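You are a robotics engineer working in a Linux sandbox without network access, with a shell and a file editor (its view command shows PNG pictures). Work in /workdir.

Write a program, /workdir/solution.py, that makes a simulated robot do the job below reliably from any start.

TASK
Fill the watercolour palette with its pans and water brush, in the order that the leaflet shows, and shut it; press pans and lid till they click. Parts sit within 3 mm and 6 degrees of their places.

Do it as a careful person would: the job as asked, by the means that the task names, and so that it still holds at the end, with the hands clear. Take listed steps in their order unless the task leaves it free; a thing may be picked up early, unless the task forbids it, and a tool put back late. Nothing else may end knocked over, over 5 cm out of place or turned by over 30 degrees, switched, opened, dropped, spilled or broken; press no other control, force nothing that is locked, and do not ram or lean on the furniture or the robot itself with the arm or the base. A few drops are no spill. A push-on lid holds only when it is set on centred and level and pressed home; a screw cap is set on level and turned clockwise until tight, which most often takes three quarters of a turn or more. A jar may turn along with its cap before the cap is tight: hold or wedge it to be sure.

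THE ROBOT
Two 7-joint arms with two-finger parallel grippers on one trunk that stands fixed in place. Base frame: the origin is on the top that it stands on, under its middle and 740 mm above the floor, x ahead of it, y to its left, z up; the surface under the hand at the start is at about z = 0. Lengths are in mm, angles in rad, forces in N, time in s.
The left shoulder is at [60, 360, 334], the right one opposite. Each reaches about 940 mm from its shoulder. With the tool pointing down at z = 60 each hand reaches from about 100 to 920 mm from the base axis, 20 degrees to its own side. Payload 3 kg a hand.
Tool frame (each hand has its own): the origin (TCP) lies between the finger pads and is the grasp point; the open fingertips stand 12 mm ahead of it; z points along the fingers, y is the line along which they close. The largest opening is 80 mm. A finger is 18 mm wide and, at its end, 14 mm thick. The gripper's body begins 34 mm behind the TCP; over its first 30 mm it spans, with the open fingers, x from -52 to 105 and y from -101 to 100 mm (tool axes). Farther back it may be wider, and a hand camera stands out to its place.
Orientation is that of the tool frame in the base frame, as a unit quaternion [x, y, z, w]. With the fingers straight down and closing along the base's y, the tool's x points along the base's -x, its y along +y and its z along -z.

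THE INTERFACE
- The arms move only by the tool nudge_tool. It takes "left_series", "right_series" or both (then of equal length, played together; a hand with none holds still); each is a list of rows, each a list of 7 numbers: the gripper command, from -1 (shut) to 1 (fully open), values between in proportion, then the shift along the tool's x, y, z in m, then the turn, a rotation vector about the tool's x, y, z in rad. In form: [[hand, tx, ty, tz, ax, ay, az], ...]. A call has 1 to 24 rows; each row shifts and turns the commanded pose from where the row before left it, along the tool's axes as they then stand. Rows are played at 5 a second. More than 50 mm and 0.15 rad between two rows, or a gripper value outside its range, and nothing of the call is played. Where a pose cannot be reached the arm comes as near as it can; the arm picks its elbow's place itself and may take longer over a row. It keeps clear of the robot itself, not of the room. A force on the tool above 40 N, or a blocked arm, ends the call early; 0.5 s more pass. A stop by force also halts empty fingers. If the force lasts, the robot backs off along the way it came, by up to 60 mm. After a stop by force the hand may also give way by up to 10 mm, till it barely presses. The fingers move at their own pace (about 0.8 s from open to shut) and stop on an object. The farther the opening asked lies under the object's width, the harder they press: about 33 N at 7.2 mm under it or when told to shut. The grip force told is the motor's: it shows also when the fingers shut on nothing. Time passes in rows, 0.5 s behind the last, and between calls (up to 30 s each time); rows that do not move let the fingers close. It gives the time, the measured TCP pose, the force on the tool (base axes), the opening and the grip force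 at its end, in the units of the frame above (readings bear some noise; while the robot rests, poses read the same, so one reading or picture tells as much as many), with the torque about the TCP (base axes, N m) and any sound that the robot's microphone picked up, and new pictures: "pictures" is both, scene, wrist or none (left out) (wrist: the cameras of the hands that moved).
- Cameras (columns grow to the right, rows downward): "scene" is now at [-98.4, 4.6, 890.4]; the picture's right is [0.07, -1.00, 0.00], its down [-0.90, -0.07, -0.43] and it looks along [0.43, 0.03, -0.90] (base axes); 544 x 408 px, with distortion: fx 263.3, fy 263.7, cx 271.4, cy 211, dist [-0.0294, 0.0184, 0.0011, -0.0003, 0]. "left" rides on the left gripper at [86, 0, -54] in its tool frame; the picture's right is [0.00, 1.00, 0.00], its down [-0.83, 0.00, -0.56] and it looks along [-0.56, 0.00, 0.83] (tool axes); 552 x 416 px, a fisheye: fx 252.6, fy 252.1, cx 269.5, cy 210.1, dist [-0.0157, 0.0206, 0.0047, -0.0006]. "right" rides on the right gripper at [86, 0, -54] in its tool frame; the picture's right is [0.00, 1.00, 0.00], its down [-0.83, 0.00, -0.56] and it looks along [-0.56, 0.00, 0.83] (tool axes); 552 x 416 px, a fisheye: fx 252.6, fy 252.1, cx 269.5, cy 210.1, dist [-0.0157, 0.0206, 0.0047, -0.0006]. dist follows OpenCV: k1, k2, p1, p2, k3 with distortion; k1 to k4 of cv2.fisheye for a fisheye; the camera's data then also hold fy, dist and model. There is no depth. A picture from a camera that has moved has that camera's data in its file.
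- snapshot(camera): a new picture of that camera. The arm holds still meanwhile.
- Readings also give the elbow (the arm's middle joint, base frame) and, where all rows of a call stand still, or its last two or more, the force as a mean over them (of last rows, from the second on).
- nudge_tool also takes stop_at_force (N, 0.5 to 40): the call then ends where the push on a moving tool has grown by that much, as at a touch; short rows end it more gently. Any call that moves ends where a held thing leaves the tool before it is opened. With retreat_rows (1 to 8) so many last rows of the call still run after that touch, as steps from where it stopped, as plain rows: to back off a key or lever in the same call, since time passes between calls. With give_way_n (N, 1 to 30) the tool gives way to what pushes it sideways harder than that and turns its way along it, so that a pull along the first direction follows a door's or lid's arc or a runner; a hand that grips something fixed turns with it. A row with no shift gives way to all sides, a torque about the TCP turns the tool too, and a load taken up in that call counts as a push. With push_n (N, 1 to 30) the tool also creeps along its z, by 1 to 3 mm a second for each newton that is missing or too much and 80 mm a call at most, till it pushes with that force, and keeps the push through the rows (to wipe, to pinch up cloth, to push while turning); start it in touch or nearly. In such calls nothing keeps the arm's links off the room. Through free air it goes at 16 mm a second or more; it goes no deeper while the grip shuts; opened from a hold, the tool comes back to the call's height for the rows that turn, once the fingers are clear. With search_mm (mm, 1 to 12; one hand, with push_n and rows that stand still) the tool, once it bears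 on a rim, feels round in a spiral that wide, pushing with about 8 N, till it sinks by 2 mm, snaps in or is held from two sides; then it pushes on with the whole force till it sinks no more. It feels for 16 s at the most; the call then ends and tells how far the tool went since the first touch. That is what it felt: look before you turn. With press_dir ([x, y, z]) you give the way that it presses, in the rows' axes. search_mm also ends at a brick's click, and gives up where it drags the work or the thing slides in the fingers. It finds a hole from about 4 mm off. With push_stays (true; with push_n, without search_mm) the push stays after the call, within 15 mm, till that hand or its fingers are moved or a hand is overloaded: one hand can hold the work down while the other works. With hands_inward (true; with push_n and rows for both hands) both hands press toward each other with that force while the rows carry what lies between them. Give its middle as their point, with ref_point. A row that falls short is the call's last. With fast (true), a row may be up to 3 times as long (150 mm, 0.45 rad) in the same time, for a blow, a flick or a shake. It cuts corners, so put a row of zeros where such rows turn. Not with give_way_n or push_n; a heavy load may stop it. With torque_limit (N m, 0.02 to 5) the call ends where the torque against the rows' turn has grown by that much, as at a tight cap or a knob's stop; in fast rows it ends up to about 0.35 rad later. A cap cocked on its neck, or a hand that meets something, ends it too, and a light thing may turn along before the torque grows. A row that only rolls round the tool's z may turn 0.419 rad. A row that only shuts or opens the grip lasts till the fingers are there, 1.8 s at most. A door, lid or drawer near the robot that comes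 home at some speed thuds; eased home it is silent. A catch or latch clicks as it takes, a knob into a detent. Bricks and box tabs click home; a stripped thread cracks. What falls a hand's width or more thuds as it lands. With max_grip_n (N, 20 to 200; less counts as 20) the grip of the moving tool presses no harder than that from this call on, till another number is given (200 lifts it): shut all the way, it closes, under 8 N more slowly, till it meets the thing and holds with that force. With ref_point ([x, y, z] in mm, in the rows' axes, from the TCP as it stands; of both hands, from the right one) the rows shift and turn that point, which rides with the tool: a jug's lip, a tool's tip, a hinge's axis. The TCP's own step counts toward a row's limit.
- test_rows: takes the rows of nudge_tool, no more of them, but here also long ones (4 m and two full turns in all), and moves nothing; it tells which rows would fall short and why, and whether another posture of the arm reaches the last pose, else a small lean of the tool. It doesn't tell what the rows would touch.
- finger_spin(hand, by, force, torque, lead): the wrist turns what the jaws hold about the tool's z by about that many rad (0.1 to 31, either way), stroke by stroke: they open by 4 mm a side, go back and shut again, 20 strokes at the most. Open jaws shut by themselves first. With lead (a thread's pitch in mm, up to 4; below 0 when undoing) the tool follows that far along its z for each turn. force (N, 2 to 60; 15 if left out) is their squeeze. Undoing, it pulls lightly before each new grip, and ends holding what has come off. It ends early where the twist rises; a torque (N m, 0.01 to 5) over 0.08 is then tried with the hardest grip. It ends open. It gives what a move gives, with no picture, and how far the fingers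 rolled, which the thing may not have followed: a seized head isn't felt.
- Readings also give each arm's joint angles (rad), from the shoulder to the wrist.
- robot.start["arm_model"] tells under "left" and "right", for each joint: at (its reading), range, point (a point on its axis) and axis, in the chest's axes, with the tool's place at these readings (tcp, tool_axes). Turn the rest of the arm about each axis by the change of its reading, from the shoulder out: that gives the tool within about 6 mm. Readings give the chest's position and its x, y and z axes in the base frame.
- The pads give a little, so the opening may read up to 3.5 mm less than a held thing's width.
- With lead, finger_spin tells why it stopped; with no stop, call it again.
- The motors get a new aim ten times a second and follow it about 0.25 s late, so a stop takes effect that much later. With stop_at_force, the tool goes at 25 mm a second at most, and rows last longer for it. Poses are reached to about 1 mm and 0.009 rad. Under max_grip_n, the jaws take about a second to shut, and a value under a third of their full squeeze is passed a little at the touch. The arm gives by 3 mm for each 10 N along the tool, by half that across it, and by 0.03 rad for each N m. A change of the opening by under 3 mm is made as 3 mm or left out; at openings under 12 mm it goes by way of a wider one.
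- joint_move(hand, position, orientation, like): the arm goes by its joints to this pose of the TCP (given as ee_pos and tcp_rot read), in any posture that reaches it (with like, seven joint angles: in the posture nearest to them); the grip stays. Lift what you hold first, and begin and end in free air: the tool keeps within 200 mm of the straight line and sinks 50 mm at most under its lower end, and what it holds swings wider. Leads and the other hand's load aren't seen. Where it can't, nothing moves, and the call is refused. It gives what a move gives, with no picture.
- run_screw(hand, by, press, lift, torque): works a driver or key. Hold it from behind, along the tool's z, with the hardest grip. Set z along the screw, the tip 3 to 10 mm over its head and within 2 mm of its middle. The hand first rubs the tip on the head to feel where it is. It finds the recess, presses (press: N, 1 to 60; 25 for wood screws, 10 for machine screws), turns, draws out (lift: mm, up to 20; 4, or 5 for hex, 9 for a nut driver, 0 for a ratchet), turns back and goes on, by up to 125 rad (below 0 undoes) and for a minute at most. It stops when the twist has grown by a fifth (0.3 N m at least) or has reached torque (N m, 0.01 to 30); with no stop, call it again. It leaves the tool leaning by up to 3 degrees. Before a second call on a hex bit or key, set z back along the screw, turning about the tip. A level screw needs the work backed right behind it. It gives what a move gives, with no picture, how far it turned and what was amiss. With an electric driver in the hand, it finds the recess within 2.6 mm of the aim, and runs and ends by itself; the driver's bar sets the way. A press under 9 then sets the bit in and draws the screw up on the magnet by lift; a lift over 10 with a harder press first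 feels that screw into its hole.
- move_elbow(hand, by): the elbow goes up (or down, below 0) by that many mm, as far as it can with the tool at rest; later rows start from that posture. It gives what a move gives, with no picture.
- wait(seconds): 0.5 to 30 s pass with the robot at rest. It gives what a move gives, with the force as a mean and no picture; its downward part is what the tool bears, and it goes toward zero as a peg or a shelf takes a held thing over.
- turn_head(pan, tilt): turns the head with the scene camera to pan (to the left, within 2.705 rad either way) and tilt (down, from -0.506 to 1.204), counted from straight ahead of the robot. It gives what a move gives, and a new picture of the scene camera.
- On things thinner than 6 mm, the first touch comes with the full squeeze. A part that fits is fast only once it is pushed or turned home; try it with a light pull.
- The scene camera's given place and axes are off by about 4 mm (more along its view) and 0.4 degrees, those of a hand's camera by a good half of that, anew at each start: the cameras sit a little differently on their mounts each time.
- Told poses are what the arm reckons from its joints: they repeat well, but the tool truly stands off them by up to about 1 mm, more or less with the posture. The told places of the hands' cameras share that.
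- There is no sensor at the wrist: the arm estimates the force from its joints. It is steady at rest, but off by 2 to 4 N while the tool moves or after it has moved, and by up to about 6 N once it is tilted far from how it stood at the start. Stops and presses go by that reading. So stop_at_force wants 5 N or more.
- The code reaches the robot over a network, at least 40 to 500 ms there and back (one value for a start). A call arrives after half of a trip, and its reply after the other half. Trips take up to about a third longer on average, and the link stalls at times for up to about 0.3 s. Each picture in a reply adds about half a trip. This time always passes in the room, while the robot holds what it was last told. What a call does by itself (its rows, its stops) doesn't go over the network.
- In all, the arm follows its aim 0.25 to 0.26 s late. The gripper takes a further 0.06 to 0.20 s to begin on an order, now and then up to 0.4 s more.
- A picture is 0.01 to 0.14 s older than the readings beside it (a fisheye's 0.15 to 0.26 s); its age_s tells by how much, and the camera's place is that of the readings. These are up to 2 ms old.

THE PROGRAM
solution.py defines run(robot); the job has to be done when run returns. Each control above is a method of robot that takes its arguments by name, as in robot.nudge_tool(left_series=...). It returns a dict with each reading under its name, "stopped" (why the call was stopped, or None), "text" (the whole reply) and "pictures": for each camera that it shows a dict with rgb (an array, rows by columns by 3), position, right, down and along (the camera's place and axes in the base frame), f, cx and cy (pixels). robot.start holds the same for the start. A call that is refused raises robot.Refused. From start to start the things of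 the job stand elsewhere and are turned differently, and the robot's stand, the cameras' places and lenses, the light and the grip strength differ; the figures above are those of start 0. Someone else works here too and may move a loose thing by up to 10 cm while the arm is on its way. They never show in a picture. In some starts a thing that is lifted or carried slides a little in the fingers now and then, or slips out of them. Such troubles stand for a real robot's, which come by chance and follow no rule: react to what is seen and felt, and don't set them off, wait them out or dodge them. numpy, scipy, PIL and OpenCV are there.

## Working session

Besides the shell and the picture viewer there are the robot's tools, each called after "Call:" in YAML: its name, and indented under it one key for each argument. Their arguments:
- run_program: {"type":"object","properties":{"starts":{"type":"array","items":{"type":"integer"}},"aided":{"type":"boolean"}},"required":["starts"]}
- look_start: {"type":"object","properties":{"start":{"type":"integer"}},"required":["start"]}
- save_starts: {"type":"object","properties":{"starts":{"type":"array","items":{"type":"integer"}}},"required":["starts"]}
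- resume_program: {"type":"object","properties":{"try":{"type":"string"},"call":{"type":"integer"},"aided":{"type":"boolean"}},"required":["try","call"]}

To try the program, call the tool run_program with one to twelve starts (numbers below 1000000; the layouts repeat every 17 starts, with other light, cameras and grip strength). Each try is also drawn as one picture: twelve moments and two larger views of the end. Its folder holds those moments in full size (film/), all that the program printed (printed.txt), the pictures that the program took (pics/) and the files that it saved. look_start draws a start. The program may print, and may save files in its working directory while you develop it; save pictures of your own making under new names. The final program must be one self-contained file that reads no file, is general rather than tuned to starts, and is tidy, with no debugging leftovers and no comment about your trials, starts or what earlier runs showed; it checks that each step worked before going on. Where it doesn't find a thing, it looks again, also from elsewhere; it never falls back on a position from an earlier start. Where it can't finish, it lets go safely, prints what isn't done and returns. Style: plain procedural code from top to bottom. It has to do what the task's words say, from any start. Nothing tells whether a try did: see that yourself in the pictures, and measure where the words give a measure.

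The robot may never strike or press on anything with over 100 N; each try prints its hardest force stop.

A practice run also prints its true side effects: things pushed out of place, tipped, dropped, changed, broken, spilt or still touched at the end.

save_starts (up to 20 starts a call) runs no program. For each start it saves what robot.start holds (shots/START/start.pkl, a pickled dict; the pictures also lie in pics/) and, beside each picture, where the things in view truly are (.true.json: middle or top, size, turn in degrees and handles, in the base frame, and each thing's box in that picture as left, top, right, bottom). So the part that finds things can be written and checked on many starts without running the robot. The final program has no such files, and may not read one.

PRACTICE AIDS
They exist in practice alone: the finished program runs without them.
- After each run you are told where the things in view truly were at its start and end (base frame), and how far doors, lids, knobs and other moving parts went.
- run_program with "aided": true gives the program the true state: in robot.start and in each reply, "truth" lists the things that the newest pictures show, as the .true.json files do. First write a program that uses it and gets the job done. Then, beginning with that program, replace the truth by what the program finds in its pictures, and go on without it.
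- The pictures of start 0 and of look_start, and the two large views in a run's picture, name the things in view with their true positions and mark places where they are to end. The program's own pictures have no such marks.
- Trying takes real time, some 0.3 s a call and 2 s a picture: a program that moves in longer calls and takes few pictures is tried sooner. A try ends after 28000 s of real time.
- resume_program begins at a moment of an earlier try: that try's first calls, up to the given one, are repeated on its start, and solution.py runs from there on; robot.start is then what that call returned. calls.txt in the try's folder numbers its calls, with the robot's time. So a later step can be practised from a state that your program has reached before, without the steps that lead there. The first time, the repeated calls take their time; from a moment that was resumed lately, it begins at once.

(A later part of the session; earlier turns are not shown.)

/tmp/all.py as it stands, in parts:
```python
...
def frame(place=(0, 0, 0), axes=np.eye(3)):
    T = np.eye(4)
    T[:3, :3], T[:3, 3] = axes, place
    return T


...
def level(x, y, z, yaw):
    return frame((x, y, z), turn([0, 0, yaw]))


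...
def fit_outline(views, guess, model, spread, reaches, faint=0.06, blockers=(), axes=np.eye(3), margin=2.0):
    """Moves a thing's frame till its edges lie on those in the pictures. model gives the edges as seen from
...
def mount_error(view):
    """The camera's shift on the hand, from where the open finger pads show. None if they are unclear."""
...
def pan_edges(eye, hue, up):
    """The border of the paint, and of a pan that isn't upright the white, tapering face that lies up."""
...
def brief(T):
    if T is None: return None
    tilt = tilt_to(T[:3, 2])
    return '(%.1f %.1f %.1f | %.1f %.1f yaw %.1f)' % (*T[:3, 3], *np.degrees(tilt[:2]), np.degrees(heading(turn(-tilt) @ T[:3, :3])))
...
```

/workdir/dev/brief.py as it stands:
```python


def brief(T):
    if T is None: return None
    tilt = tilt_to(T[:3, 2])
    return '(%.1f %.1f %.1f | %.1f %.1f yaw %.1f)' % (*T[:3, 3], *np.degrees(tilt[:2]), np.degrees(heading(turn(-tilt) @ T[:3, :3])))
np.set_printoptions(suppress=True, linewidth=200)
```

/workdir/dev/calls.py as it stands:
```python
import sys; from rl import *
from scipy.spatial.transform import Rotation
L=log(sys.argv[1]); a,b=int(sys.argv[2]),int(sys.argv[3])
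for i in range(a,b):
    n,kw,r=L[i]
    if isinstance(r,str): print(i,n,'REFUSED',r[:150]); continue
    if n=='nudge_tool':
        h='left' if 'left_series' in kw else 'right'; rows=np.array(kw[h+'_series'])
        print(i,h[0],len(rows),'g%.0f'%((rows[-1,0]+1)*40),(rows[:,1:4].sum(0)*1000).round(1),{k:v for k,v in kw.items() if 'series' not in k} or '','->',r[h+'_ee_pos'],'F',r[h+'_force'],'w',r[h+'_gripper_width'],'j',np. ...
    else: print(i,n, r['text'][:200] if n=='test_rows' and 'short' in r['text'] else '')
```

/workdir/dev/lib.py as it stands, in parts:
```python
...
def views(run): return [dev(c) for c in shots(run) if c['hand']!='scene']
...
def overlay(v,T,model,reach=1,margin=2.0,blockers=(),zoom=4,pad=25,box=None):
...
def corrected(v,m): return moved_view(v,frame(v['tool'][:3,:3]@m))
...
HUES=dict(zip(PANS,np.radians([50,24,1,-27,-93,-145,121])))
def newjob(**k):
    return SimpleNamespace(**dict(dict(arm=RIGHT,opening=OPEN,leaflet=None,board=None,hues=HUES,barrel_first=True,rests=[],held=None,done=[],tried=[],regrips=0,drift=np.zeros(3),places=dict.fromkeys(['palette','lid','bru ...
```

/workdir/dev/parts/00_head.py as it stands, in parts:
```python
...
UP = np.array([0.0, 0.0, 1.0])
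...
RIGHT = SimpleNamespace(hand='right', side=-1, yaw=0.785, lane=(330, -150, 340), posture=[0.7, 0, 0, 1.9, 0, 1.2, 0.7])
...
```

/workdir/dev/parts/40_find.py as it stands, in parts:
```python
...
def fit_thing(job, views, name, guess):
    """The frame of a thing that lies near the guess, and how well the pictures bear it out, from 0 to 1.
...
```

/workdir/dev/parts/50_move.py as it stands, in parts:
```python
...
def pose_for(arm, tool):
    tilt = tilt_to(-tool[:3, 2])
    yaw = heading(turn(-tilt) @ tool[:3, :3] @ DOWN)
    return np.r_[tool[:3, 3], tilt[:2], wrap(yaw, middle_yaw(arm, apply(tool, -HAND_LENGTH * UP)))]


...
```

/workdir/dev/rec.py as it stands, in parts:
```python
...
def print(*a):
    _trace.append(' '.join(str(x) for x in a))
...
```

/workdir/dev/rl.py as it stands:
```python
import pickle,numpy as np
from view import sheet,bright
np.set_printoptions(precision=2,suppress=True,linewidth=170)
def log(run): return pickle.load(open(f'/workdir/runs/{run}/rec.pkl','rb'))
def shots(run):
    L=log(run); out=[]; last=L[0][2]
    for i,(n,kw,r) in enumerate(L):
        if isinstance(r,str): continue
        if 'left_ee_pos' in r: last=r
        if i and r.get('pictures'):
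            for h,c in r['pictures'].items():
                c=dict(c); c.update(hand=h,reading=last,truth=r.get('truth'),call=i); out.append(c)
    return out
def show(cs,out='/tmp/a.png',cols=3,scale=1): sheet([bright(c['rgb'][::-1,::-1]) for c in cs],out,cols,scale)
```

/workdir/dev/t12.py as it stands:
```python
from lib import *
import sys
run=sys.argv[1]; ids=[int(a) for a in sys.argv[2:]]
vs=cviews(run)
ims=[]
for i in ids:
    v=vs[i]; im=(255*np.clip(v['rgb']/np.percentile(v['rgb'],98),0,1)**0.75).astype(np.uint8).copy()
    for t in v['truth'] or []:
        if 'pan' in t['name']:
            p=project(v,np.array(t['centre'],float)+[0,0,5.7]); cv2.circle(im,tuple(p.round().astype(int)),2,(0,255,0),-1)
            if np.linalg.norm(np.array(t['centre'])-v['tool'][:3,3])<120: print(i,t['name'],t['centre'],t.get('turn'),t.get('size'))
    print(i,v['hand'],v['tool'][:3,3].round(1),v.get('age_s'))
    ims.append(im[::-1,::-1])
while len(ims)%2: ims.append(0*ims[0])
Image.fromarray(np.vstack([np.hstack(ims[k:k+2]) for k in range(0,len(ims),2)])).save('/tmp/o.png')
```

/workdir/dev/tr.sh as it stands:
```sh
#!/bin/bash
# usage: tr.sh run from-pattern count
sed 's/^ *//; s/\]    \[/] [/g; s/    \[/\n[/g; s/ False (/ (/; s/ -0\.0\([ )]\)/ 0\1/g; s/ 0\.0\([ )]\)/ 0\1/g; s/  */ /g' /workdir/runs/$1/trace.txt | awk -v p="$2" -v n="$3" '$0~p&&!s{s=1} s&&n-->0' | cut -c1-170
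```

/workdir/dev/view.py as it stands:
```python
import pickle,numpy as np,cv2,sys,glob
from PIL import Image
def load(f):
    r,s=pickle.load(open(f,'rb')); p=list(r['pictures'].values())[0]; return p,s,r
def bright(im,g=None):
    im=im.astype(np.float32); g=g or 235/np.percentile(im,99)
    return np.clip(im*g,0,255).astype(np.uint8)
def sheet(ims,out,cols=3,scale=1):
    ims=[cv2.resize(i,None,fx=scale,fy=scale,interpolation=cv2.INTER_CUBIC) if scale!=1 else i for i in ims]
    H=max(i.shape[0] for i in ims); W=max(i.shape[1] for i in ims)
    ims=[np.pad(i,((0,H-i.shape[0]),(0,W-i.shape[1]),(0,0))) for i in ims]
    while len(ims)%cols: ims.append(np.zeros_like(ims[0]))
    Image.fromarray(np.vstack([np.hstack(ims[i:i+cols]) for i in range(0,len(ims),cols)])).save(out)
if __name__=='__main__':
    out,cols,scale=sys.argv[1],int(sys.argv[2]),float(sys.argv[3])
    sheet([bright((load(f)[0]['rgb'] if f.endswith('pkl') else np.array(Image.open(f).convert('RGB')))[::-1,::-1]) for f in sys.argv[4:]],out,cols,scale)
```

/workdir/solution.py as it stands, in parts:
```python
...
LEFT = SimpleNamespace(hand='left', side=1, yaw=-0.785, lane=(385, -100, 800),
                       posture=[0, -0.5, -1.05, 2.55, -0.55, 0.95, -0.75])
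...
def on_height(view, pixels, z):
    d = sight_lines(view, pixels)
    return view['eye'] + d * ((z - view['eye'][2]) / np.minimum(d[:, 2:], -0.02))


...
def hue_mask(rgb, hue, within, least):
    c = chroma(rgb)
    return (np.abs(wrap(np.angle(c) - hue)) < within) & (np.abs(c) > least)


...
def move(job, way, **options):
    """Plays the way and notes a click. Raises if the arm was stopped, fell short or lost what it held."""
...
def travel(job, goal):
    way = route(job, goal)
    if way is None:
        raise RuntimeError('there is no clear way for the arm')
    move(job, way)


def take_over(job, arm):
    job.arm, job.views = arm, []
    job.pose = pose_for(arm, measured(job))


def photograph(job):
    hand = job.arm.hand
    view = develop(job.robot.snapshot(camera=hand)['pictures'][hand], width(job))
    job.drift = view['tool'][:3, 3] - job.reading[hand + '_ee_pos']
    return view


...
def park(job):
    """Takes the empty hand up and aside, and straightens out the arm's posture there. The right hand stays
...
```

```bash
cd /workdir/dev; grep mount ../runs/018_start5/trace.txt; cat > t17.py <<'E'
from lib import *
import sys,re
run=sys.argv[1]; ids=range(int(sys.argv[2]),int(sys.argv[3])); name=sys.argv[4]
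vs=views(run); L=log(run)
M={m[0]:np.array(m[1].split(),float) for m in re.findall(r'mount (\w+) \[(.*?)\]',open(f'/workdir/runs/{run}/trace.txt').read())}
for i in ids:
    v=corrected(vs[i],M[vs[i]['hand']])
    ts=[t for t in v['truth'] if 'pan' in t['name']]
    t=min(ts,key=lambda t:np.linalg.norm(np.array(t['centre'])-v['tool'][:3,3]))
    yaw=np.radians(t.get('turn_deg',t.get('turn',0)) or 0)+np.pi/2
    g=level(*t['centre'],yaw)
    m=lambda eye: pan_edges(eye,HUES[name],UP)
    T,s,h=fit_outline([v],g,m,[5,5,0.01,0.001,0.001,0.3],(4,3,2,1,1))
    T2,s2,h=fit_outline([v],T,m,[5,5,8,0.001,0.001,0.3],(2,1,1,1))
    me=mount_error(vs[i])
    print(i,v['hand'][0],pose_for(RIGHT,vs[i]['tool']).round(2),t['centre'],(T[:3,3]-g[:3,3]).round(1),round(s,2),'free z',(T2[:3,3]-g[:3,3]).round(1),'mount',None if me is None else me.round(1),v['age_s'])
print(t)
E
python3 t17.py 018_start5 64 80 'pan 6'; python3 calls.py 018_start5 513 528 j | cut -c1-170
```

```text
mount right [-1.95474321  0.33347253 -2.37790045] 0 0
mount left [-0.04169244 -1.50328847 -1.83968258] 0 0
64 r [298.68 339.67 219.88   0.     0.01  -0.  ] [268.0, 366.0, 18.0] [ 4.1 -3.3  0. ] 0.4 free z [ 4.1 -3.3  0. ] mount [-1.9  0.4 -2.4] 0.229
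65 r [312.48 281.95  85.51   0.     0.01   3.18] [317.0, 282.0, 12.0] [-5.  -4.5  0. ] 0.38 free z [-5.  -4.5  0. ] mount None 0.234
66 r [316.21 283.44  45.4   -0.    -0.     3.15] [317.0, 282.0, 12.0] [-4.3  0.3  0. ] 0.23 free z [-4.4  0.3 -0. ] mount None 0.24
67 r [257.33 231.69  68.54  -0.    -0.     3.14] [257.0, 230.0, 12.0] [-4.7  1.1  0. ] 0.23 free z [-5.1  1.  -0.4] mount None 0.237
68 r [255.02 229.18  86.36   0.01   0.01   1.57] [257.0, 230.0, 12.0] [ 5.3 -5.6 -0. ] 0.33 free z [ 5.4 -4.9 -0.8] mount None 0.237
69 r [256.5  230.06  45.39  -0.01  -0.     1.59] [257.0, 230.0, 12.0] [ 0.3 -4.2  0. ] 0.23 free z [-0.3 -6.3  2. ] mount None 0.225
70 r [257.2  231.17  68.37   0.     0.     1.57] [257.0, 230.0, 12.0] [0.  3.8 0. ] 0.17 free z [0.  3.9 0. ] mount None 0.225
71 r [254.03 227.74  86.37   0.     0.     1.58] [257.0, 230.0, 12.0] [ 5.1 -4.8 -0. ] 0.38 free z [ 5.  -5.   0.2] mount None 0.252
72 r [256.32 230.9   45.31   0.     0.     1.58] [257.0, 230.0, 12.0] [ 4.5 -3.1 -0. ] 0.4 free z [ 3.6 -9.3  5.5] mount None 0.241
73 r [258.2  231.56  68.69   0.     0.     1.57] [258.0, 230.0, 12.0] [ 4.9 -6.  -0. ] 0.42 free z [ 5.  -5.3 -0.9] mount None 0.244
74 r [255.25 229.42  85.74   0.     0.     1.56] [258.0, 230.0, 12.0] [ 4.5 -5.8 -0. ] 0.38 free z [ 4.7 -5.  -1.2] mount None 0.225
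75 r [257.27 229.71  45.82   0.     0.     1.57] [258.0, 230.0, 12.0] [ 4.8 -3.9  0. ] 0.35 free z [ 4.4 -6.3  2.2] mount None 0.237
76 r [257.67 231.32  68.73   0.     0.     1.57] [258.0, 229.0, 12.0] [0.  3.6 0. ] 0.17 free z [0.  3.6 0. ] mount None 0.225
77 r [255.13 226.67  86.05  -0.     0.     1.57] [258.0, 229.0, 12.0] [-2.3 -5.9 -0. ] 0.17 free z [-2.6 -5.9 -0. ] mount None 0.225
78 r [257.17 228.99  44.87  -0.     0.     1.59] [258.0, 229.0, 12.0] [ 5.2 -4.3 -0. ] 0.35 free z [ 4.8 -7.5  2.8] mount None 0.247
79 r [258.61 230.89  68.7    0.     0.01   1.57] [258.0, 230.0, 12.0] [-4.4  4.8  0. ] 0.38 free z [-4.4  4.8 -0. ] mount None 0.23
{'name': 'watercolour pan', 'centre': [258.0, 230.0, 12.0], 'size': [19.0, 30.0, 12.0], 'yaw': -90.0, 'tilt': 0, 'foot_top_z': [6.0, 18.0]}
513 test_rows 
514 r 3 g45 [  3.6   3.5 -17.9]  -> [254.0, 226.5, 86.8] F [-0.2, 1.0, 0.9] w 45.1 j [0.94, 0.59, 0.32, 1.95, -0.29, 0.65, -0.14]  
515 snapshot 
516 r 1 g45 [-3.  -2.7 41.4]  -> [256.1, 229.9, 46.1] F [-1.5, 1.8, 0.9] w 45.1 j [0.96, 0.69, 0.29, 1.91, -0.32, 0.59, -0.13]  
517 snapshot 
518 r 1 g45 [-1.2  0.1 25.2] {'stop_at_force': 12} -> [256.3, 231.0, 19.9] F [-1.1, 1.1, 1.2] w 45.1 j [0.98, 0.74, 0.26, 1.88, -0.34, 0.56, -0.11]  
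519 r 1 g0 [-0.  0.  0.]  -> [256.1, 231.1, 19.8] F [-1.0, 1.4, 0.8] w 29.2 j [0.98, 0.74, 0.27, 1.88, -0.34, 0.56, -0.12]  
520 r 2 g0 [  0.   -0.2 -34.6]  -> [256.6, 230.5, 54.4] F [-0.4, 1.8, 0.2] w 29.2 j [0.96, 0.67, 0.3, 1.91, -0.32, 0.61, -0.13]  
521 test_rows 
522 r 3 g0 [1.2 1.8 0.1]  -> [254.8, 229.7, 54.7] F [-1.7, 2.2, 0.4] w 29.2 j [0.96, 0.67, 0.29, 1.92, -0.31, 0.6, -0.12]  
523 r 1 g0 [-0.  0. 24.] {'stop_at_force': 15} -> [254.1, 229.8, 30.6] F [-1.6, 1.0, 1.0] w 29.2 j [0.98, 0.72, 0.27, 1.9, -0.33, 0.57, -0.1]  
524 r 1 g0 [-0.5 -3.1  9.9] {'stop_at_force': 8} -> [257.0, 230.2, 20.7] F [-1.9, 2.2, 0.5] w 29.2 j [0.98, 0.74, 0.27, 1.89, -0.34, 0.56, -0.1]  
525 r 1 g38 [0. 0. 0.]  -> [257.0, 230.2, 20.7] F [-1.8, 2.2, 0.6] w 38.1 j [0.98, 0.74, 0.27, 1.89, -0.34, 0.56, -0.1]  
526 r 2 g38 [ -0.   -0.1 -48.1]  -> [257.9, 230.4, 69.2] F [-1.6, 1.1, 0.3] w 38.1 j [0.95, 0.64, 0.3, 1.92, -0.31, 0.63, -0.13]  
527 snapshot 
```

```bash
cd /workdir/dev; sed -i "s/t.get('turn_deg',t.get('turn',0)) or 0/t['yaw']/; s/^print(t)//" t17.py; python3 t17.py 018_start5 65 80 'pan 6'
```

```text
65 r [312.48 281.95  85.51   0.     0.01   3.18] [317.0, 282.0, 12.0] [-0.   1.3 -0. ] 0.94 free z [-2.1  1.3 -3.2] mount None 0.234
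66 r [316.21 283.44  45.4   -0.    -0.     3.15] [317.0, 282.0, 12.0] [ 0.4  0.7 -0. ] 0.98 free z [-1.6  0.7 -2.3] mount None 0.24
67 r [257.33 231.69  68.54  -0.    -0.     3.14] [257.0, 230.0, 12.0] [ 0.2  0.  -0. ] 0.9 free z [-2.5  0.2 -3.7] mount None 0.237
68 r [255.02 229.18  86.36   0.01   0.01   1.57] [257.0, 230.0, 12.0] [-0.2 -0.1 -0. ] 0.98 free z [-0.2  0.6 -1. ] mount None 0.237
69 r [256.5  230.06  45.39  -0.01  -0.     1.59] [257.0, 230.0, 12.0] [ 0.2  1.6 -0. ] 1.0 free z [ 0.2  2.1 -0.5] mount None 0.225
70 r [257.2  231.17  68.37   0.     0.     1.57] [257.0, 230.0, 12.0] [-0.3 -1.8 -0. ] 0.98 free z [-0.4  0.1 -2.4] mount None 0.225
71 r [254.03 227.74  86.37   0.     0.     1.58] [257.0, 230.0, 12.0] [-0.3  0.7 -0. ] 0.98 free z [-0.3  1.2 -0.7] mount None 0.252
72 r [256.32 230.9   45.31   0.     0.     1.58] [257.0, 230.0, 12.0] [-0.8  2.4  0. ] 1.0 free z [-0.8  2.3  0.1] mount None 0.241
73 r [258.2  231.56  68.69   0.     0.     1.57] [258.0, 230.0, 12.0] [-0.4 -0.4 -0. ] 1.0 free z [-0.4  0.8 -1.7] mount None 0.244
74 r [255.25 229.42  85.74   0.     0.     1.56] [258.0, 230.0, 12.0] [-0.6 -0.2 -0. ] 1.0 free z [-0.7  1.2 -2. ] mount None 0.225
75 r [257.27 229.71  45.82   0.     0.     1.57] [258.0, 230.0, 12.0] [-0.5  1.6 -0. ] 1.0 free z [-0.5  2.4 -0.8] mount None 0.237
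76 r [257.67 231.32  68.73   0.     0.     1.57] [258.0, 229.0, 12.0] [-0.2 -2.1 -0. ] 0.92 free z [-0.1 -0.1 -2.7] mount None 0.225
77 r [255.13 226.67  86.05  -0.     0.     1.57] [258.0, 229.0, 12.0] [-0.2 -0.  -0. ] 1.0 free z [-0.2  2.  -3.1] mount None 0.225
78 r [257.17 228.99  44.87  -0.     0.     1.59] [258.0, 229.0, 12.0] [-0.1  1.3 -0. ] 1.0 free z [-0.1  3.2 -1.8] mount None 0.247
79 r [258.61 230.89  68.7    0.     0.01   1.57] [258.0, 230.0, 12.0] [ 0.8 -0.8 -0. ] 0.94 free z [ 0.8  0.8 -2.1] mount None 0.23
```

```bash
cd /workdir/dev; cat parts/*.py brief.py > ../solution.py; cat >> ../solution.py <<'E'

def run(robot):
    job = SimpleNamespace(robot=robot, reading=robot.start, arm=RIGHT, opening=45, mounts={}, drift=np.zeros(3), clicked=False, leaflet=None, board=None, held=None)
    take_over(job, LEFT); park(job); take_over(job, RIGHT); job.opening=45
    travel(job, np.array([287,213,86,0,0,1.57]))
    def paint(v):
        m=hue_mask(v['rgb'],0.02,0.25,0.3).astype(np.uint8); n,l,st,c=cv2.connectedComponentsWithStats(m); k=1+st[1:,4].argmax()
        return on_height(v,c[k],17.7)[0].round(2)
    for z in (46,70,86,46,36,33,70,46):
        move(job,[np.array([287,213,z,0,0,1.57])])
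        a=photograph(job); p=job.reading['right_ee_pos']
        job.reading=robot.wait(seconds=0.5); b=photograph(job)
        job.reading=robot.wait(seconds=2); c=photograph(job)
        print(z,p,a['tool'][:3,3].round(1),c['tool'][:3,3].round(1),paint(a)[:2],paint(b)[:2],paint(c)[:2],a['age_s'])
E
```

```text
(no output)
```

Call:
run_program:
  starts: [5]
  aided: true

```text
start 5: the program ran to its end; ended at 47 s after 53 calls; force stops 0; side effects: none; picture: runs/019_start5/film.png
truly, at the start (base frame, mm): water brush middle [436.0, 390.0, 24.0], turned -180.0 degrees; watercolour pan middle [206.0, 193.0, 10.0], turned 67.0 degrees; watercolour pan middle [203.0, 552.0, 9.0], turned 22.0 degrees; watercolour pan middle [287.0, 213.0, 12.0], turned 153.0 degrees; watercolour pan middle [449.0, 511.0, 12.0], turned 148.0 degrees; watercolour pan middle [439.0, 212.0, 12.0], turned 83.0 degrees; watercolour pan middle [462.0, 572.0, 12.0], turned -15.0 degrees; watercolour pan middle [415.0, 562.0, 12.0], turned -131.0 degrees; palette lid middle [360.0, 390.0, 16.0], turned -90.0 degrees; small board middle [340.0, 390.0, 12.0], turned -90.0 degrees; watercolour palette middle [260.0, 390.0, 11.0], turned -90.0 degrees; pocket palette leaflet middle [600.0, 311.0, 133.0], turned -93.0 degrees; yellow t-shirt middle [310.0, -48.0, 18.0], its own corners (two of the hem, then the upper outer ends) [[355.0, 16.0, 1.0], [324.0, 77.0, 2.0], [250.0, 6.0, 44.0], [391.0, 22.0, 16.0]], the middle of its top edge [319.0, -133.0, 34.0], 29% lying open
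truly, at the end (base frame, mm): water brush middle [436.0, 390.0, 24.0], turned -180.0 degrees; watercolour pan middle [206.0, 193.0, 10.0], turned 67.0 degrees; watercolour pan middle [203.0, 552.0, 9.0], turned 22.0 degrees; watercolour pan middle [287.0, 213.0, 12.0], turned 153.0 degrees; watercolour pan middle [449.0, 511.0, 12.0], turned 148.0 degrees; watercolour pan middle [439.0, 212.0, 12.0], turned 83.0 degrees; watercolour pan middle [462.0, 572.0, 12.0], turned -15.0 degrees; watercolour pan middle [415.0, 562.0, 12.0], turned -131.0 degrees; palette lid middle [360.0, 390.0, 16.0], turned -90.0 degrees; watercolour palette middle [260.0, 390.0, 11.0], turned -90.0 degrees; small board middle [340.0, 390.0, 12.0], turned -90.0 degrees; yellow t-shirt middle [310.0, -48.0, 18.0], its own corners (two of the hem, then the upper outer ends) [[355.0, 16.0, 1.0], [324.0, 77.0, 2.0], [250.0, 6.0, 44.0], [391.0, 22.0, 16.0]], the middle of its top edge [319.0, -133.0, 34.0], 29% lying open; pocket palette leaflet middle [600.0, 311.0, 133.0], turned -93.0 degrees
46 [286.8, 213.3, 47.2] [286.7 214.2  46.5] [286.8 214.   46.3] [286.78 209.28] [286.21 208.1 ] [286.2  208.14] 0.231
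70 [287.4, 211.9, 70.0] [287.5 213.3  69.5] [287.2 213.5  69.4] [285.8  206.66] [286.2  208.35] [286.19 208.36] 0.252
86 [287.0, 212.6, 86.1] [287.  213.8  85.8] [287.1 213.8  85.7] [287.07 207.93] [286.38 208.96] [286.4  209.03] 0.229
46 [287.1, 213.3, 47.1] [286.8 214.1  46.4] [286.9 214.   46.3] [286.56 209.98] [286.34 208.17] [286.34 208.18] 0.24
36 [287.2, 212.6, 36.2] [287.1 213.7  35.9] [287.  213.7  35.9] [285.93 207.96] [286.24 207.55] [286.21 207.56] 0.241
33 [287.1, 212.5, 33.2] [287.1 213.9  32.8] [287.1 213.9  32.9] [286.2  208.57] [286.27 207.71] [286.28 207.69] 0.242
70 [286.7, 212.6, 70.1] [286.7 213.6  69.9] [286.7 213.6  69.9] [285.91 209.51] [286.25 208.63] [286.28 208.69] 0.226
46 [286.4, 212.9, 46.1] [286.4 213.8  45.5] [286.7 213.6  45.7] [286.75 207.88] [286.24 207.85] [286.27 207.86] 0.227
```

```bash
cd /workdir/dev; ./tr.sh 018_start10 'DONE pan 7' 60 | grep -v '^press'; echo; ./tr.sh 018_start11 'DONE pan 6' 22 | grep -v '^press'; grep -h 'sink' ../runs/018_start1?/trace.txt | sed 's/^ *//; s/  */ /g' | cut -c1-90
```

```text
DONE pan 7 577.5
plan brush right 2.03 [434.16 388.79 35.81 0.28 -0.16 1.6 ] 30 [248.17 391.62 45.63 0.27 0.29 1.53] [pic 74 call 420] refit brush 0.82 (436.9 390.5 24.9 | 0.9 0 yaw 0.2)
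[pic 75 call 422] refit brush 0.79 (437.0 390.7 24.4 | 1.1 0 yaw 0.1)
held brush 10.4 True (-0.0 -2.5 9.5 | -165.2 0 yaw 90.0)
[pic 76 call 426] grip brush 0.62 58 (0.3 -0.2 -0.2 | 1.2 0 yaw -0.1)
[pic 77 call 429] grip brush 0.68 65 (0.1 0.6 0 | 1.2 0 yaw 0.1)
refit palette 0.84 (262.8 393.6 9.7 | 0.1 0 yaw 0)
[pic 78 call 431] grip brush 0.81 77 (-0.1 0 0.3 | 0.2 0 yaw -0.1)
refit palette 0.77 (262.8 393.6 11.1 | 0.2 0.2 yaw 0)
[pic 79 call 433] grip brush 0.77 72 (0.0 0.4 0.1 | 0.5 0 yaw -0.1)
refit palette 0.66 (262.9 393.6 10.5 | 0.3 0 yaw 0)
[pic 80 call 441] refit palette 0.76 (262.5 393.6 11.1 | 0.2 0.3 yaw 0.1)
refit brush 0.9 (246.2 392.9 17.7 | 0.3 0 yaw 0.3)
sits brush (0.7 -0.6 -0.4 | 0.1 -0.2 yaw 0.2)
DONE brush 607.9
plan lid right 1.13 [359.87 388.54 28.17 0.14 -0.01 1.57] 80 [262.58 391.55 31.13 0.13 0. 1.57] [pic 81 call 446] refit palette 0.83 (262.2 393.8 11.2 | 0.2 0.1 yaw 0)
[pic 82 call 449] refit lid 0.94 (361.0 390.7 15.2 | 0.3 -0.5 yaw 0)
[pic 83 call 451] refit lid 0.84 (361.1 390.8 15.2 | 0.2 -0.5 yaw 0)
held lid 59.4 True (-0.0 -2.0 11.5 | -172.6 0 yaw 90.0)
[pic 84 call 455] grip lid 0.7 155 (-0.5 -1.8 1.3 | -0.6 0 yaw 0)
[pic 85 call 458] grip lid 0.82 176 (0.5 0.2 -0.8 | 0.5 0 yaw 0.2)
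lid: the arm fell short; looking again
down lid [359.85 350.09 28.04 0.13 0. 1.57] [pic 86 call 467] refit lid 0.88 (360.3 352.2 15.3 | 0 0.0 yaw 0.6)
[pic 87 call 475] [pic 88 call 478] refit palette 0.59 (260.9 394.2 12.5 | -0.1 0 yaw 0)
refit lid 0 True (359.5 352.9 15.8 | 0.4 -2.2 yaw 0.8)
plan lid right 1.39 [358.9 365.85 27.96 0.14 -0.04 1.59] 80 [260.91 407.22 32.5 0.13 -0. 1.57] [pic 89 call 483] refit palette 0.84 (262.1 394.1 10.8 | 0.1 0 yaw 0)
[pic 90 call 486] refit lid 0.9 (360.7 352.1 15.2 | 0.3 -2.2 yaw 0.6)
[pic 91 call 488] refit lid 0.81 (360.6 352.3 15.5 | 0.2 -2.1 yaw 0.6)
held lid 59.4 True (0.0 13.4 11.8 | -172.6 0 yaw 90.0)
[pic 92 call 492] grip lid 0.62 115 (-1.0 2.4 0.9 | -1.2 0.3 yaw -0.5)
[pic 93 call 495] grip lid 0.79 141 (0.7 -0.9 -1.3 | 0.9 0.1 yaw 0.6)
[pic 94 call 497] grip lid 0.75 138 (0.0 1.1 0 | 0 0.1 yaw 0)
sink (0, 0, 0) [ 0.756 0.868 6.177 0.004 -0.004 -0.007] [-0.1, -0.9, 3.2] sink (0, 1, 0) [-0.245 0.768 5.375 0.011 -0.005 -0.002] [2.3, -1.9, 4.3] press [261.9, 405.5, 36
[pic 95 call 523] refit lid 0.89 (262.0 392.6 18.5 | 0.1 0 yaw -0.2)
sits lid (-0.1 -1.5 -0.3 | 0 0.0 yaw -0.1)
DONE lid 698.2
The palette is filled and shut.

DONE pan 6 389.5
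plan pan 7 left 4.6 [307.34 589.12 19.97 -0. 0. -0.82] 45 None
[pic 56 call 323] refit pan 7 1.0 (308.4 590.4 12.0 | 0 0.0 yaw 44.4)
[pic 57 call 325] refit pan 7 1.0 (308.5 590.4 12.2 | 0 0.0 yaw 44.5)
held pan 7 29.1 True (-0.0 0.2 7.6 | -179.7 0 yaw -90.0)
down pan 7 [359.89 229.08 20.63 0. -0. -1.57]
pan 7: the arm fell short; looking again
[pic 58 call 340] [pic 59 call 343] refit palette 0.66 (261.0 392.7 10.9 | 0 -0.1 yaw 0.1)
refit lid 0.86 (360.9 389.9 14.4 | 0.5 -2.1 yaw 0.1)
refit brush 0.87 (437.2 389.9 24.0 | 0.9 0 yaw 1.0)
refit pan 7 0 False None
lookout right [380. 313.6 127.9 0. -0. 3.1] 75.2 True
[pic 60 call 347] refit pan 7 0 False None
bare 0.15 (350.5 489.6 22.6 | -61.0 85.6 yaw 31.0)
lookout left [320.3 613.6 128.4 0. -0. -1.6] 44.0 True
[pic 61 call 354] refit pan 7 0 False None
bare 0.16 (364.0 614.1 6.0 | 116.1 -137.5 yaw 81.0)
lookout left [500.1 388.4 128. 0. -0. -2.4] 34.8 True
[pic 62 call 357] refit pan 7 0 False None
bare 0.34 (462.9 398.9 12.0 | 2.5 -180.0 yaw 91.9)
lookout left [320.3 613.6 128.4 0. -0. 0. ] 26.5 True
[pic 63 call 360] refit pan 7 0 False None
sink (0, 0, 0) [ 0.059 0.852 0.592 -0.001 0.007 -0.002] [-1.5, 1.3, 2.1] press [268.4, 468
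sink (0, 0, 0) [-0.35 0.089 1.101 0.007 0.002 -0.005] [-1.2, -1.2, 0.6] press [268.3, 442.
sink (0, 0, 0) [ 0.052 0.322 0.698 0.008 0.001 -0.004] [-0.3, 0.9, -0.4] press [268.8, 417
sink (0, 0, 0) [ 0.352 -0.056 1.944 0.002 0.006 -0.003] [1.5, -4.0, 6.5] press [268.9, 390
sink (0, 0, 0) [ 0.017 -0.236 1.864 -0.001 -0.003 -0.002] [0.3, -3.2, 5.8] press [268.9, 3
sink (0, 0, 0) [-0.216 -0.153 0.634 -0.002 0.001 0. ] [0.3, 0.3, 2.1] press [269.2, 344.6,
sink (0, 0, 0) [ 0.404 -0.163 1.643 0.006 -0.004 -0.007] [0.0, -0.4, 2.7] press [269.5, 31
sink (0, 0, 0) [ 0.756 0.868 6.177 0.004 -0.004 -0.007] [-0.1, -0.9, 3.2] sink (0, 1, 0) [
sink (0, 0, 0) [ 0.346 0.169 0.912 -0.001 0.002 0.004] [-1.6, -0.3, 1.8] press [268.6, 466
sink (0, 0, 0) [-0.492 -0.434 0.815 -0.005 -0.006 0.005] [-1.6, 0.5, 8.6] press [268.0, 44
sink (0, 0, 0) [-0.375 0.148 1.846 -0.006 -0.001 0.006] [-2.2, 0.3, 7.9] press [267.8, 416
sink (0, 0, 0) [-0.11 -0.093 1.679 0.002 0.001 0.006] [1.0, -0.2, 3.4] press [267.7, 390.0
sink (0, 0, 0) [ 0.446 0.232 1.597 -0.001 -0. 0.004] [0.6, -0.8, 4.0] press [268.2, 365.8,
sink (0, 0, 0) [ 0.433 -0.086 1.836 0.004 0.002 -0.001] [0.3, 1.2, 4.4] press [268.3, 343.
sink (0, 0, 0) [ 0.27 0.121 2.396 -0.005 0.004 -0.007] [0.2, -1.7, 4.3] press [268.7, 320.
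sink (0, 0, 0) [-0.338 0.331 3.807 -0. -0. -0.003] [1.5, 0.5, 1.1] press [261.0, 423.8, 33
sink (0, 0, 0) [-0.216 0.074 0.653 -0.004 0.004 -0.005] [0.5, 3.3, 0.6] press [267.5, 467.
sink (0, 0, 0) [ 0.017 -0.468 0.959 0.002 0.004 0.004] [-2.9, 1.9, 0.8] press [268.6, 441.
sink (0, 0, 0) [ 0.017 -0.052 0.025 -0.004 0.008 -0.001] [0.0, 1.1, 0.7] press [268.7, 417
sink (0, 0, 0) [ 0.004 1.814 4.317 0.006 -0.001 0.006] [-0.3, -3.6, 8.0] [pic 35 call 177]
sink (0, 0, 0) [ 0.234 0.269 1.365 0.001 0.003 -0.002] [-1.0, -2.9, 3.1] press [268.6, 388
sink (0, 0, 0) [-0.23 -0.036 1.769 -0.004 0.004 -0.001] [-0.4, -2.1, 3.3] press [268.5, 36
sink (0, 0, 0) [ 0.165 -0.042 1.688 -0.005 0.005 -0.002] [-1.8, -0.4, 1.6] press [269.2, 3
sink (0, 0, 0) [ 0.105 0.252 1.58 0.003 -0.002 -0.005] [-1.9, -2.5, 3.9] press [269.2, 319
sink (0, 0, 0) [-0.277 1.281 6.254 0.018 -0.007 0.004] [-1.0, -3.7, 5.6] sink (0, 1, 0) [-
```

```bash
cd /workdir/dev; python3 calls.py 018_start11 326 337 j | cut -c1-190;  python3 calls.py 018_start10 456 461 j | cut -c1-190; python3 - <<'E'
from rl import *
import re
for run,a,b in (('018_start11',326,337),('018_start10',456,461)):
    L=log(run)
    for n,kw,r in L[a:b]:
        if 'out of reach' in r['text']: print([l for l in r['text'].split('\n') if 'out of reach' in l])
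E
./tr.sh 018_start11 'pic 63 call 360' 40 | grep -v '^press' | grep -v 'False None' | head -24
```

```text
326 l 1 g45 [-0.4 -0.3 25.1] {'stop_at_force': 12} -> [306.9, 590.7, 18.9] F [-1.6, 0.1, -0.1] w 44.6 j [1.5, -0.43, -2.54, 2.71, -1.32, 0.25, -0.56]  
327 l 1 g0 [-0.  0.  0.]  -> [306.8, 590.6, 18.9] F [-1.6, 0.0, 0.0] w 29.1 j [1.5, -0.43, -2.54, 2.72, -1.32, 0.25, -0.56]  
328 l 2 g0 [  0.2   0.2 -35.3]  -> [307.2, 590.9, 54.2] F [-1.2, -1.2, -1.4] w 29.1 j [1.27, -0.3, -2.27, 2.8, -1.04, 0.27, -0.79]  
329 test_rows 
330 l 15 g0 [-343.4  -97.4   -1.5]  -> [326.2, 459.1, 54.7] F [-1.6, -0.5, -1.1] w 29.1 j [2.07, -0.11, -2.66, 2.99, -0.8, 0.08, -0.86]  
331 l 2 g0 [ 0. -0. -8.]  -> [326.1, 459.0, 54.8] F [-1.6, -0.7, -1.1] w 29.1 j [2.07, -0.11, -2.66, 2.99, -0.8, 0.08, -0.86]  
332 l 1 g38 [-0.  0.  0.]  -> [326.1, 459.1, 54.8] F [-1.7, -0.7, -1.0] w 38.1 j [2.07, -0.11, -2.66, 2.99, -0.81, 0.08, -0.86]  
333 l 2 g38 [  0.1  -0.  -11.4]  -> [326.1, 459.1, 54.8] F [-1.6, -0.6, -1.2] w 38.1 j [2.07, -0.11, -2.66, 2.99, -0.81, 0.08, -0.86]  
334 test_rows left hand would fall short: row 2, 3, 4 (row 2: the arm would meet the robot's body; short by 180.0 mm and 0.541 rad; another posture of the arm reaches the last pose)
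335 test_rows 
336 l 17 g80 [ 247.6  256.7 -234.4]  -> [248.1, 720.7, 288.3] F [-0.6, -0.9, -0.2] w 80.0 j [1.22, 0.53, -2.34, 2.56, 0.44, 1.01, -1.44]  
456 test_rows 
457 r 6 g0 [-6.2 97.9  1.9]  -> [262.3, 394.6, 61.5] F [1.6, -0.4, -0.5] w 59.4 j [1.22, 1.03, 0.12, 1.22, -0.08, 0.76, -0.24]  
458 snapshot 
459 r 1 g0 [3.3 0.5 9.2] {'stop_at_force': 15} -> [262.4, 394.5, 57.6] F [0.6, -0.4, 0.1] w 59.4 j [1.22, 1.04, 0.12, 1.21, -0.08, 0.76, -0.24]  
460 r 2 g0 [-1.1  0.  -7.9]  -> [262.2, 394.0, 65.7] F [1.0, -0.5, 0.5] w 59.4 j [1.22, 1.02, 0.12, 1.22, -0.08, 0.77, -0.23]  
["left hand out of reach, approached as far as the arm can: row 6 (row 6: the arm would meet the robot's body; short by 8.0 mm and 0.017 rad)"]
["left hand out of reach, approached as far as the arm can: row 1 (row 1: the arm would meet the robot's body; short by 8.0 mm and 0.0 rad)"]
["left hand out of reach, approached as far as the arm can: row 1 (row 1: the arm would meet the robot's body; short by 8.0 mm and 0.0 rad)"]
["right hand out of reach, approached as far as the arm can: row 1 (row 1: the arm would meet the robot's body; short by 6.0 mm and 0.0 rad)"]
bare 0.01 (279.0 544.0 12.0 | -39.5 -175.6 yaw 114.1)
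lookout left [379.7 88.6 127.5 0. -0. 0.8] 20.9 True
bare 0.21 (448.5 156.2 21.0 | -2.7 90.0 yaw 1.7)
lookout left [439.9 238.5 127.8 0. -0. -3.1] 13.7 True
bare 0.12 (478.7 192.0 6.0 | 64.0 -168.2 yaw 131.7)
lookout left [140.4 688.9 128.5 0. -0. 0.8] 13.5 True
bare 0.03 (219.9 520.6 12.0 | -55.3 -171.3 yaw 15.9)
lookout left [500.3 613.4 128.4 0. -0. -2.4] 10.2 True
bare 0.19 (387.1 686.8 9.5 | -90.0 0.2 yaw 179.9)
lookout right [199.8 163.8 127.6 0. -0. 0. ] 9.6 True
bare 0.18 (231.3 67.4 15.0 | 76.7 -47.1 yaw -121.6)
lookout right [320. 313.6 127.9 0. -0. 0. ] 11.4 True
bare 0.11 (321.1 520.5 12.0 | 161.8 -78.8 yaw -155.0)
lookout right [139.8 163.9 127.6 0. -0. 0. ] 4.0 True
bare 0.3 (235.1 87.3 6.0 | -96.2 -152.1 yaw 2.4)
lookout right [379.7 88.6 127.5 0. -0. 1.6] 3.5 True
bare 0.12 (262.2 136.2 6.0 | 159.3 -83.7 yaw -147.4)
lookout right [260.1 388.7 128. 0. -0. 3.1] 3.3 True
bare 0.33 (311.8 452.6 12.0 | -160.2 -82.0 yaw -35.9)
lookout left [500.1 463.4 128.2 0. -0. -2.4] 2.7 True
bare 0.36 (462.9 400.4 12.0 | 9.5 -179.7 yaw 95.9)
lookout left [380.4 688.6 128.5 0. -0. -0.8] 3.6 True
bare 0.16 (382.2 615.1 6.0 | 98.3 150.8 yaw 113.9)
lookout left [140.4 688.9 128.5 0. -0. 0. ] 2.0 True
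```

```bash
cd /workdir/dev; cat > t18.py <<'E'
from lib import *
import sys,re
def rviews(run):
    M={m[0]:np.array(m[1].split(),float) for m in re.findall(r'mount (\w+) \[(.*?)\]',open(f'/workdir/runs/{run}/trace.txt').read())}
    return [corrected(v,M.get(v['hand'],np.zeros(3))) for v in views(run)]
if __name__=='__main__':
  ims=[]
  for run,ids,g in (('018_start10',(91,92,94),None),):
    vs=rviews(run); L=log(run)
    v=vs[ids[0]]; t=[t for t in v['truth'] if 'lid' in t['name']][0]; print(t)
    T,s=fit_thing(newjob(),[v],'lid',level(*t['centre'],np.radians(t['yaw']+90))); print(brief(T),s)
    ims.append(overlay(v,T,lid_edges,zoom=1,pad=600))
    r=L[v['call']+2][2]; tool=frame(r['right_ee_pos']+v['tool'][:3,3]-v['reading']['right_ee_pos'],Rotation.from_quat(r['right_tcp_rot']).as_matrix())
    grip=np.linalg.inv(tool)@T; grip[1,3]=0
    for i in ids[1:]:
        v=vs[i]; tl=vs[i]['tool']; t=[t for t in v['truth'] if 'lid' in t['name']][0]; print(t['centre'],t['tilt'],brief(tl@grip))
        ims.append(overlay(v,tl@grip,lid_edges,reach=3,margin=0,zoom=1,pad=600))
  ims.append(ims[0]*0)
  Image.fromarray(np.vstack([np.hstack(ims[k:k+2]) for k in range(0,len(ims),2)])).save('/tmp/o.png')
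E
python3 t18.py
```

```text
{'name': 'palette lid', 'centre': [359.0, 352.0, 16.0], 'size': [188.0, 60.0, 20.0], 'yaw': -89.0, 'tilt': 0, 'foot_top_z': [6.0, 26.0]}
(360.5 352.4 15.9 | -0.0 0.0 yaw 0.6) 0.7869565217391304
[359.0, 352.0, 52.0] 0 (360.5 351.9 52.8 | -0.0 0.2 yaw 0.6)
[261.0, 393.0, 40.0] 2 (262.0 392.8 40.2 | 0.1 1.9 yaw -0.1)
```

View /tmp/o.png

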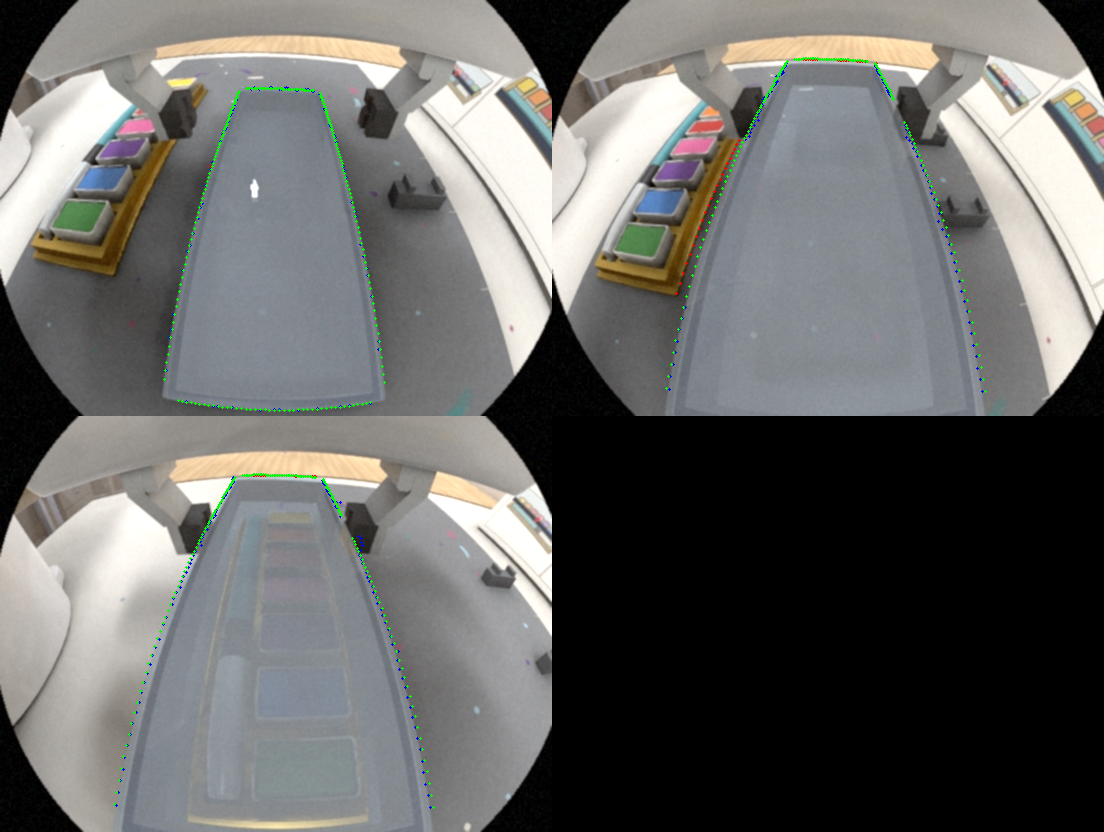

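```bash
cd /workdir/dev; sed 's/^ *//' ../runs/018_start11/trace.txt | grep -n 'pan 7' | grep -v 'False None' | tail -16 | cut -c1-150; python3 - <<'E'
from t18 import *
vs=rviews('018_start11')
for i in (58,59,60,61,62,63):
    print(i,pose_for(RIGHT,vs[i]['tool']).round(1),[(t['centre'],t['tilt'],t['yaw']) for t in vs[i]['truth'] if 'pan' in t['name'] and abs(t['centre'][0]-269)>2])
E
python3 t12.py 018_start11 59 60 61 62 > /dev/null
```

```text
222:held pan 7 18.3 False (-9.4 0.0 -2.2 | 0.2 74.9 yaw 179.9)
223:down pan 7 [322.07 228.84  31.46  -0.     0.26   0.  ]    [pic 85 call 452] refit pan 7 0.96 False (320.2 227.3 21.0 | 1.4 -90.0 yaw -179.1)
224:plan pan 7 right 6.86 [320.23 227.29  29.01   0.    -0.     0.02] 34 None
225:[pic 86 call 459] refit pan 7 0.75 False (318.9 226.8 21.0 | 4.1 -89.9 yaw -177.4)
226:[pic 87 call 461] refit pan 7 0.81 False (318.9 226.5 20.8 | 3.3 -90.0 yaw -177.9)
227:held pan 7 18.6 False (-7.5 0.0 -0.3 | 0.4 89.7 yaw 179.8)
228:down pan 7 [265.99 228.92  25.3   -0.     0.92   0.  ]    [pic 88 call 471] refit pan 7 0.24 True (268.7 229.1 12.0 | -0.0 -0.0 yaw 0.6)
229:plan pan 7 right 1.59 [268.68 231.12  24.93  -0.26  -0.     1.58] 45 [268.8  319.68  30.73  -0.26  -0.     1.57]    [pic 89 call 476] refit pan 7 
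230:[pic 90 call 478] refit pan 7 1.0 False (267.7 228.6 11.9 | -0.0 0.0 yaw 1.0)
231:held pan 7 29.1 True (-0.0 2.1 12.2 | 164.8 0.0 yaw 90.0)
232:[pic 91 call 482] grip pan 7 1.0 40 (-0.0 -0.4 -0.0 | -0.0 0.0 yaw -0.0)
233:[pic 92 call 485] grip pan 7 1.0 40 (-0.0 0.0 -0.0 | -0.0 0.0 yaw -0.0)
235:[pic 93 call 487] grip pan 7 1.0 40 (-0.0 0.0 -0.0 | -0.0 0.0 yaw -0.0)
244:refit pan 7 1.0 False (269.1 318.1 18.9 | -0.0 0.0 yaw -0.1)
245:sits pan 7 (-0.0 -0.4 0.6 | -0.1 -0.0 yaw -0.0)
246:DONE pan 7 698.1
58 [299.6 170.1 219.3   0.    0.    0. ] [([312.0, 451.0, 21.0], 90, -91.0)]
59 [298.9 339.7 220.2   0.    0.    0. ] [([312.0, 451.0, 21.0], 90, -91.0)]
60 [377.6 314.6 128.8   0.   -0.    3.1] [([312.0, 451.0, 21.0], 90, -91.0)]
61 [322.6 614.1 129.9  -0.    0.    4.7] [([312.0, 451.0, 21.0], 90, -91.0)]
62 [501.7 388.3 129.1   0.   -0.    3.9] [([312.0, 451.0, 21.0], 90, -91.0)]
63 [323.1 613.9 129.7   0.   -0.   -0. ] [([312.0, 451.0, 21.0], 90, -91.0)]
```

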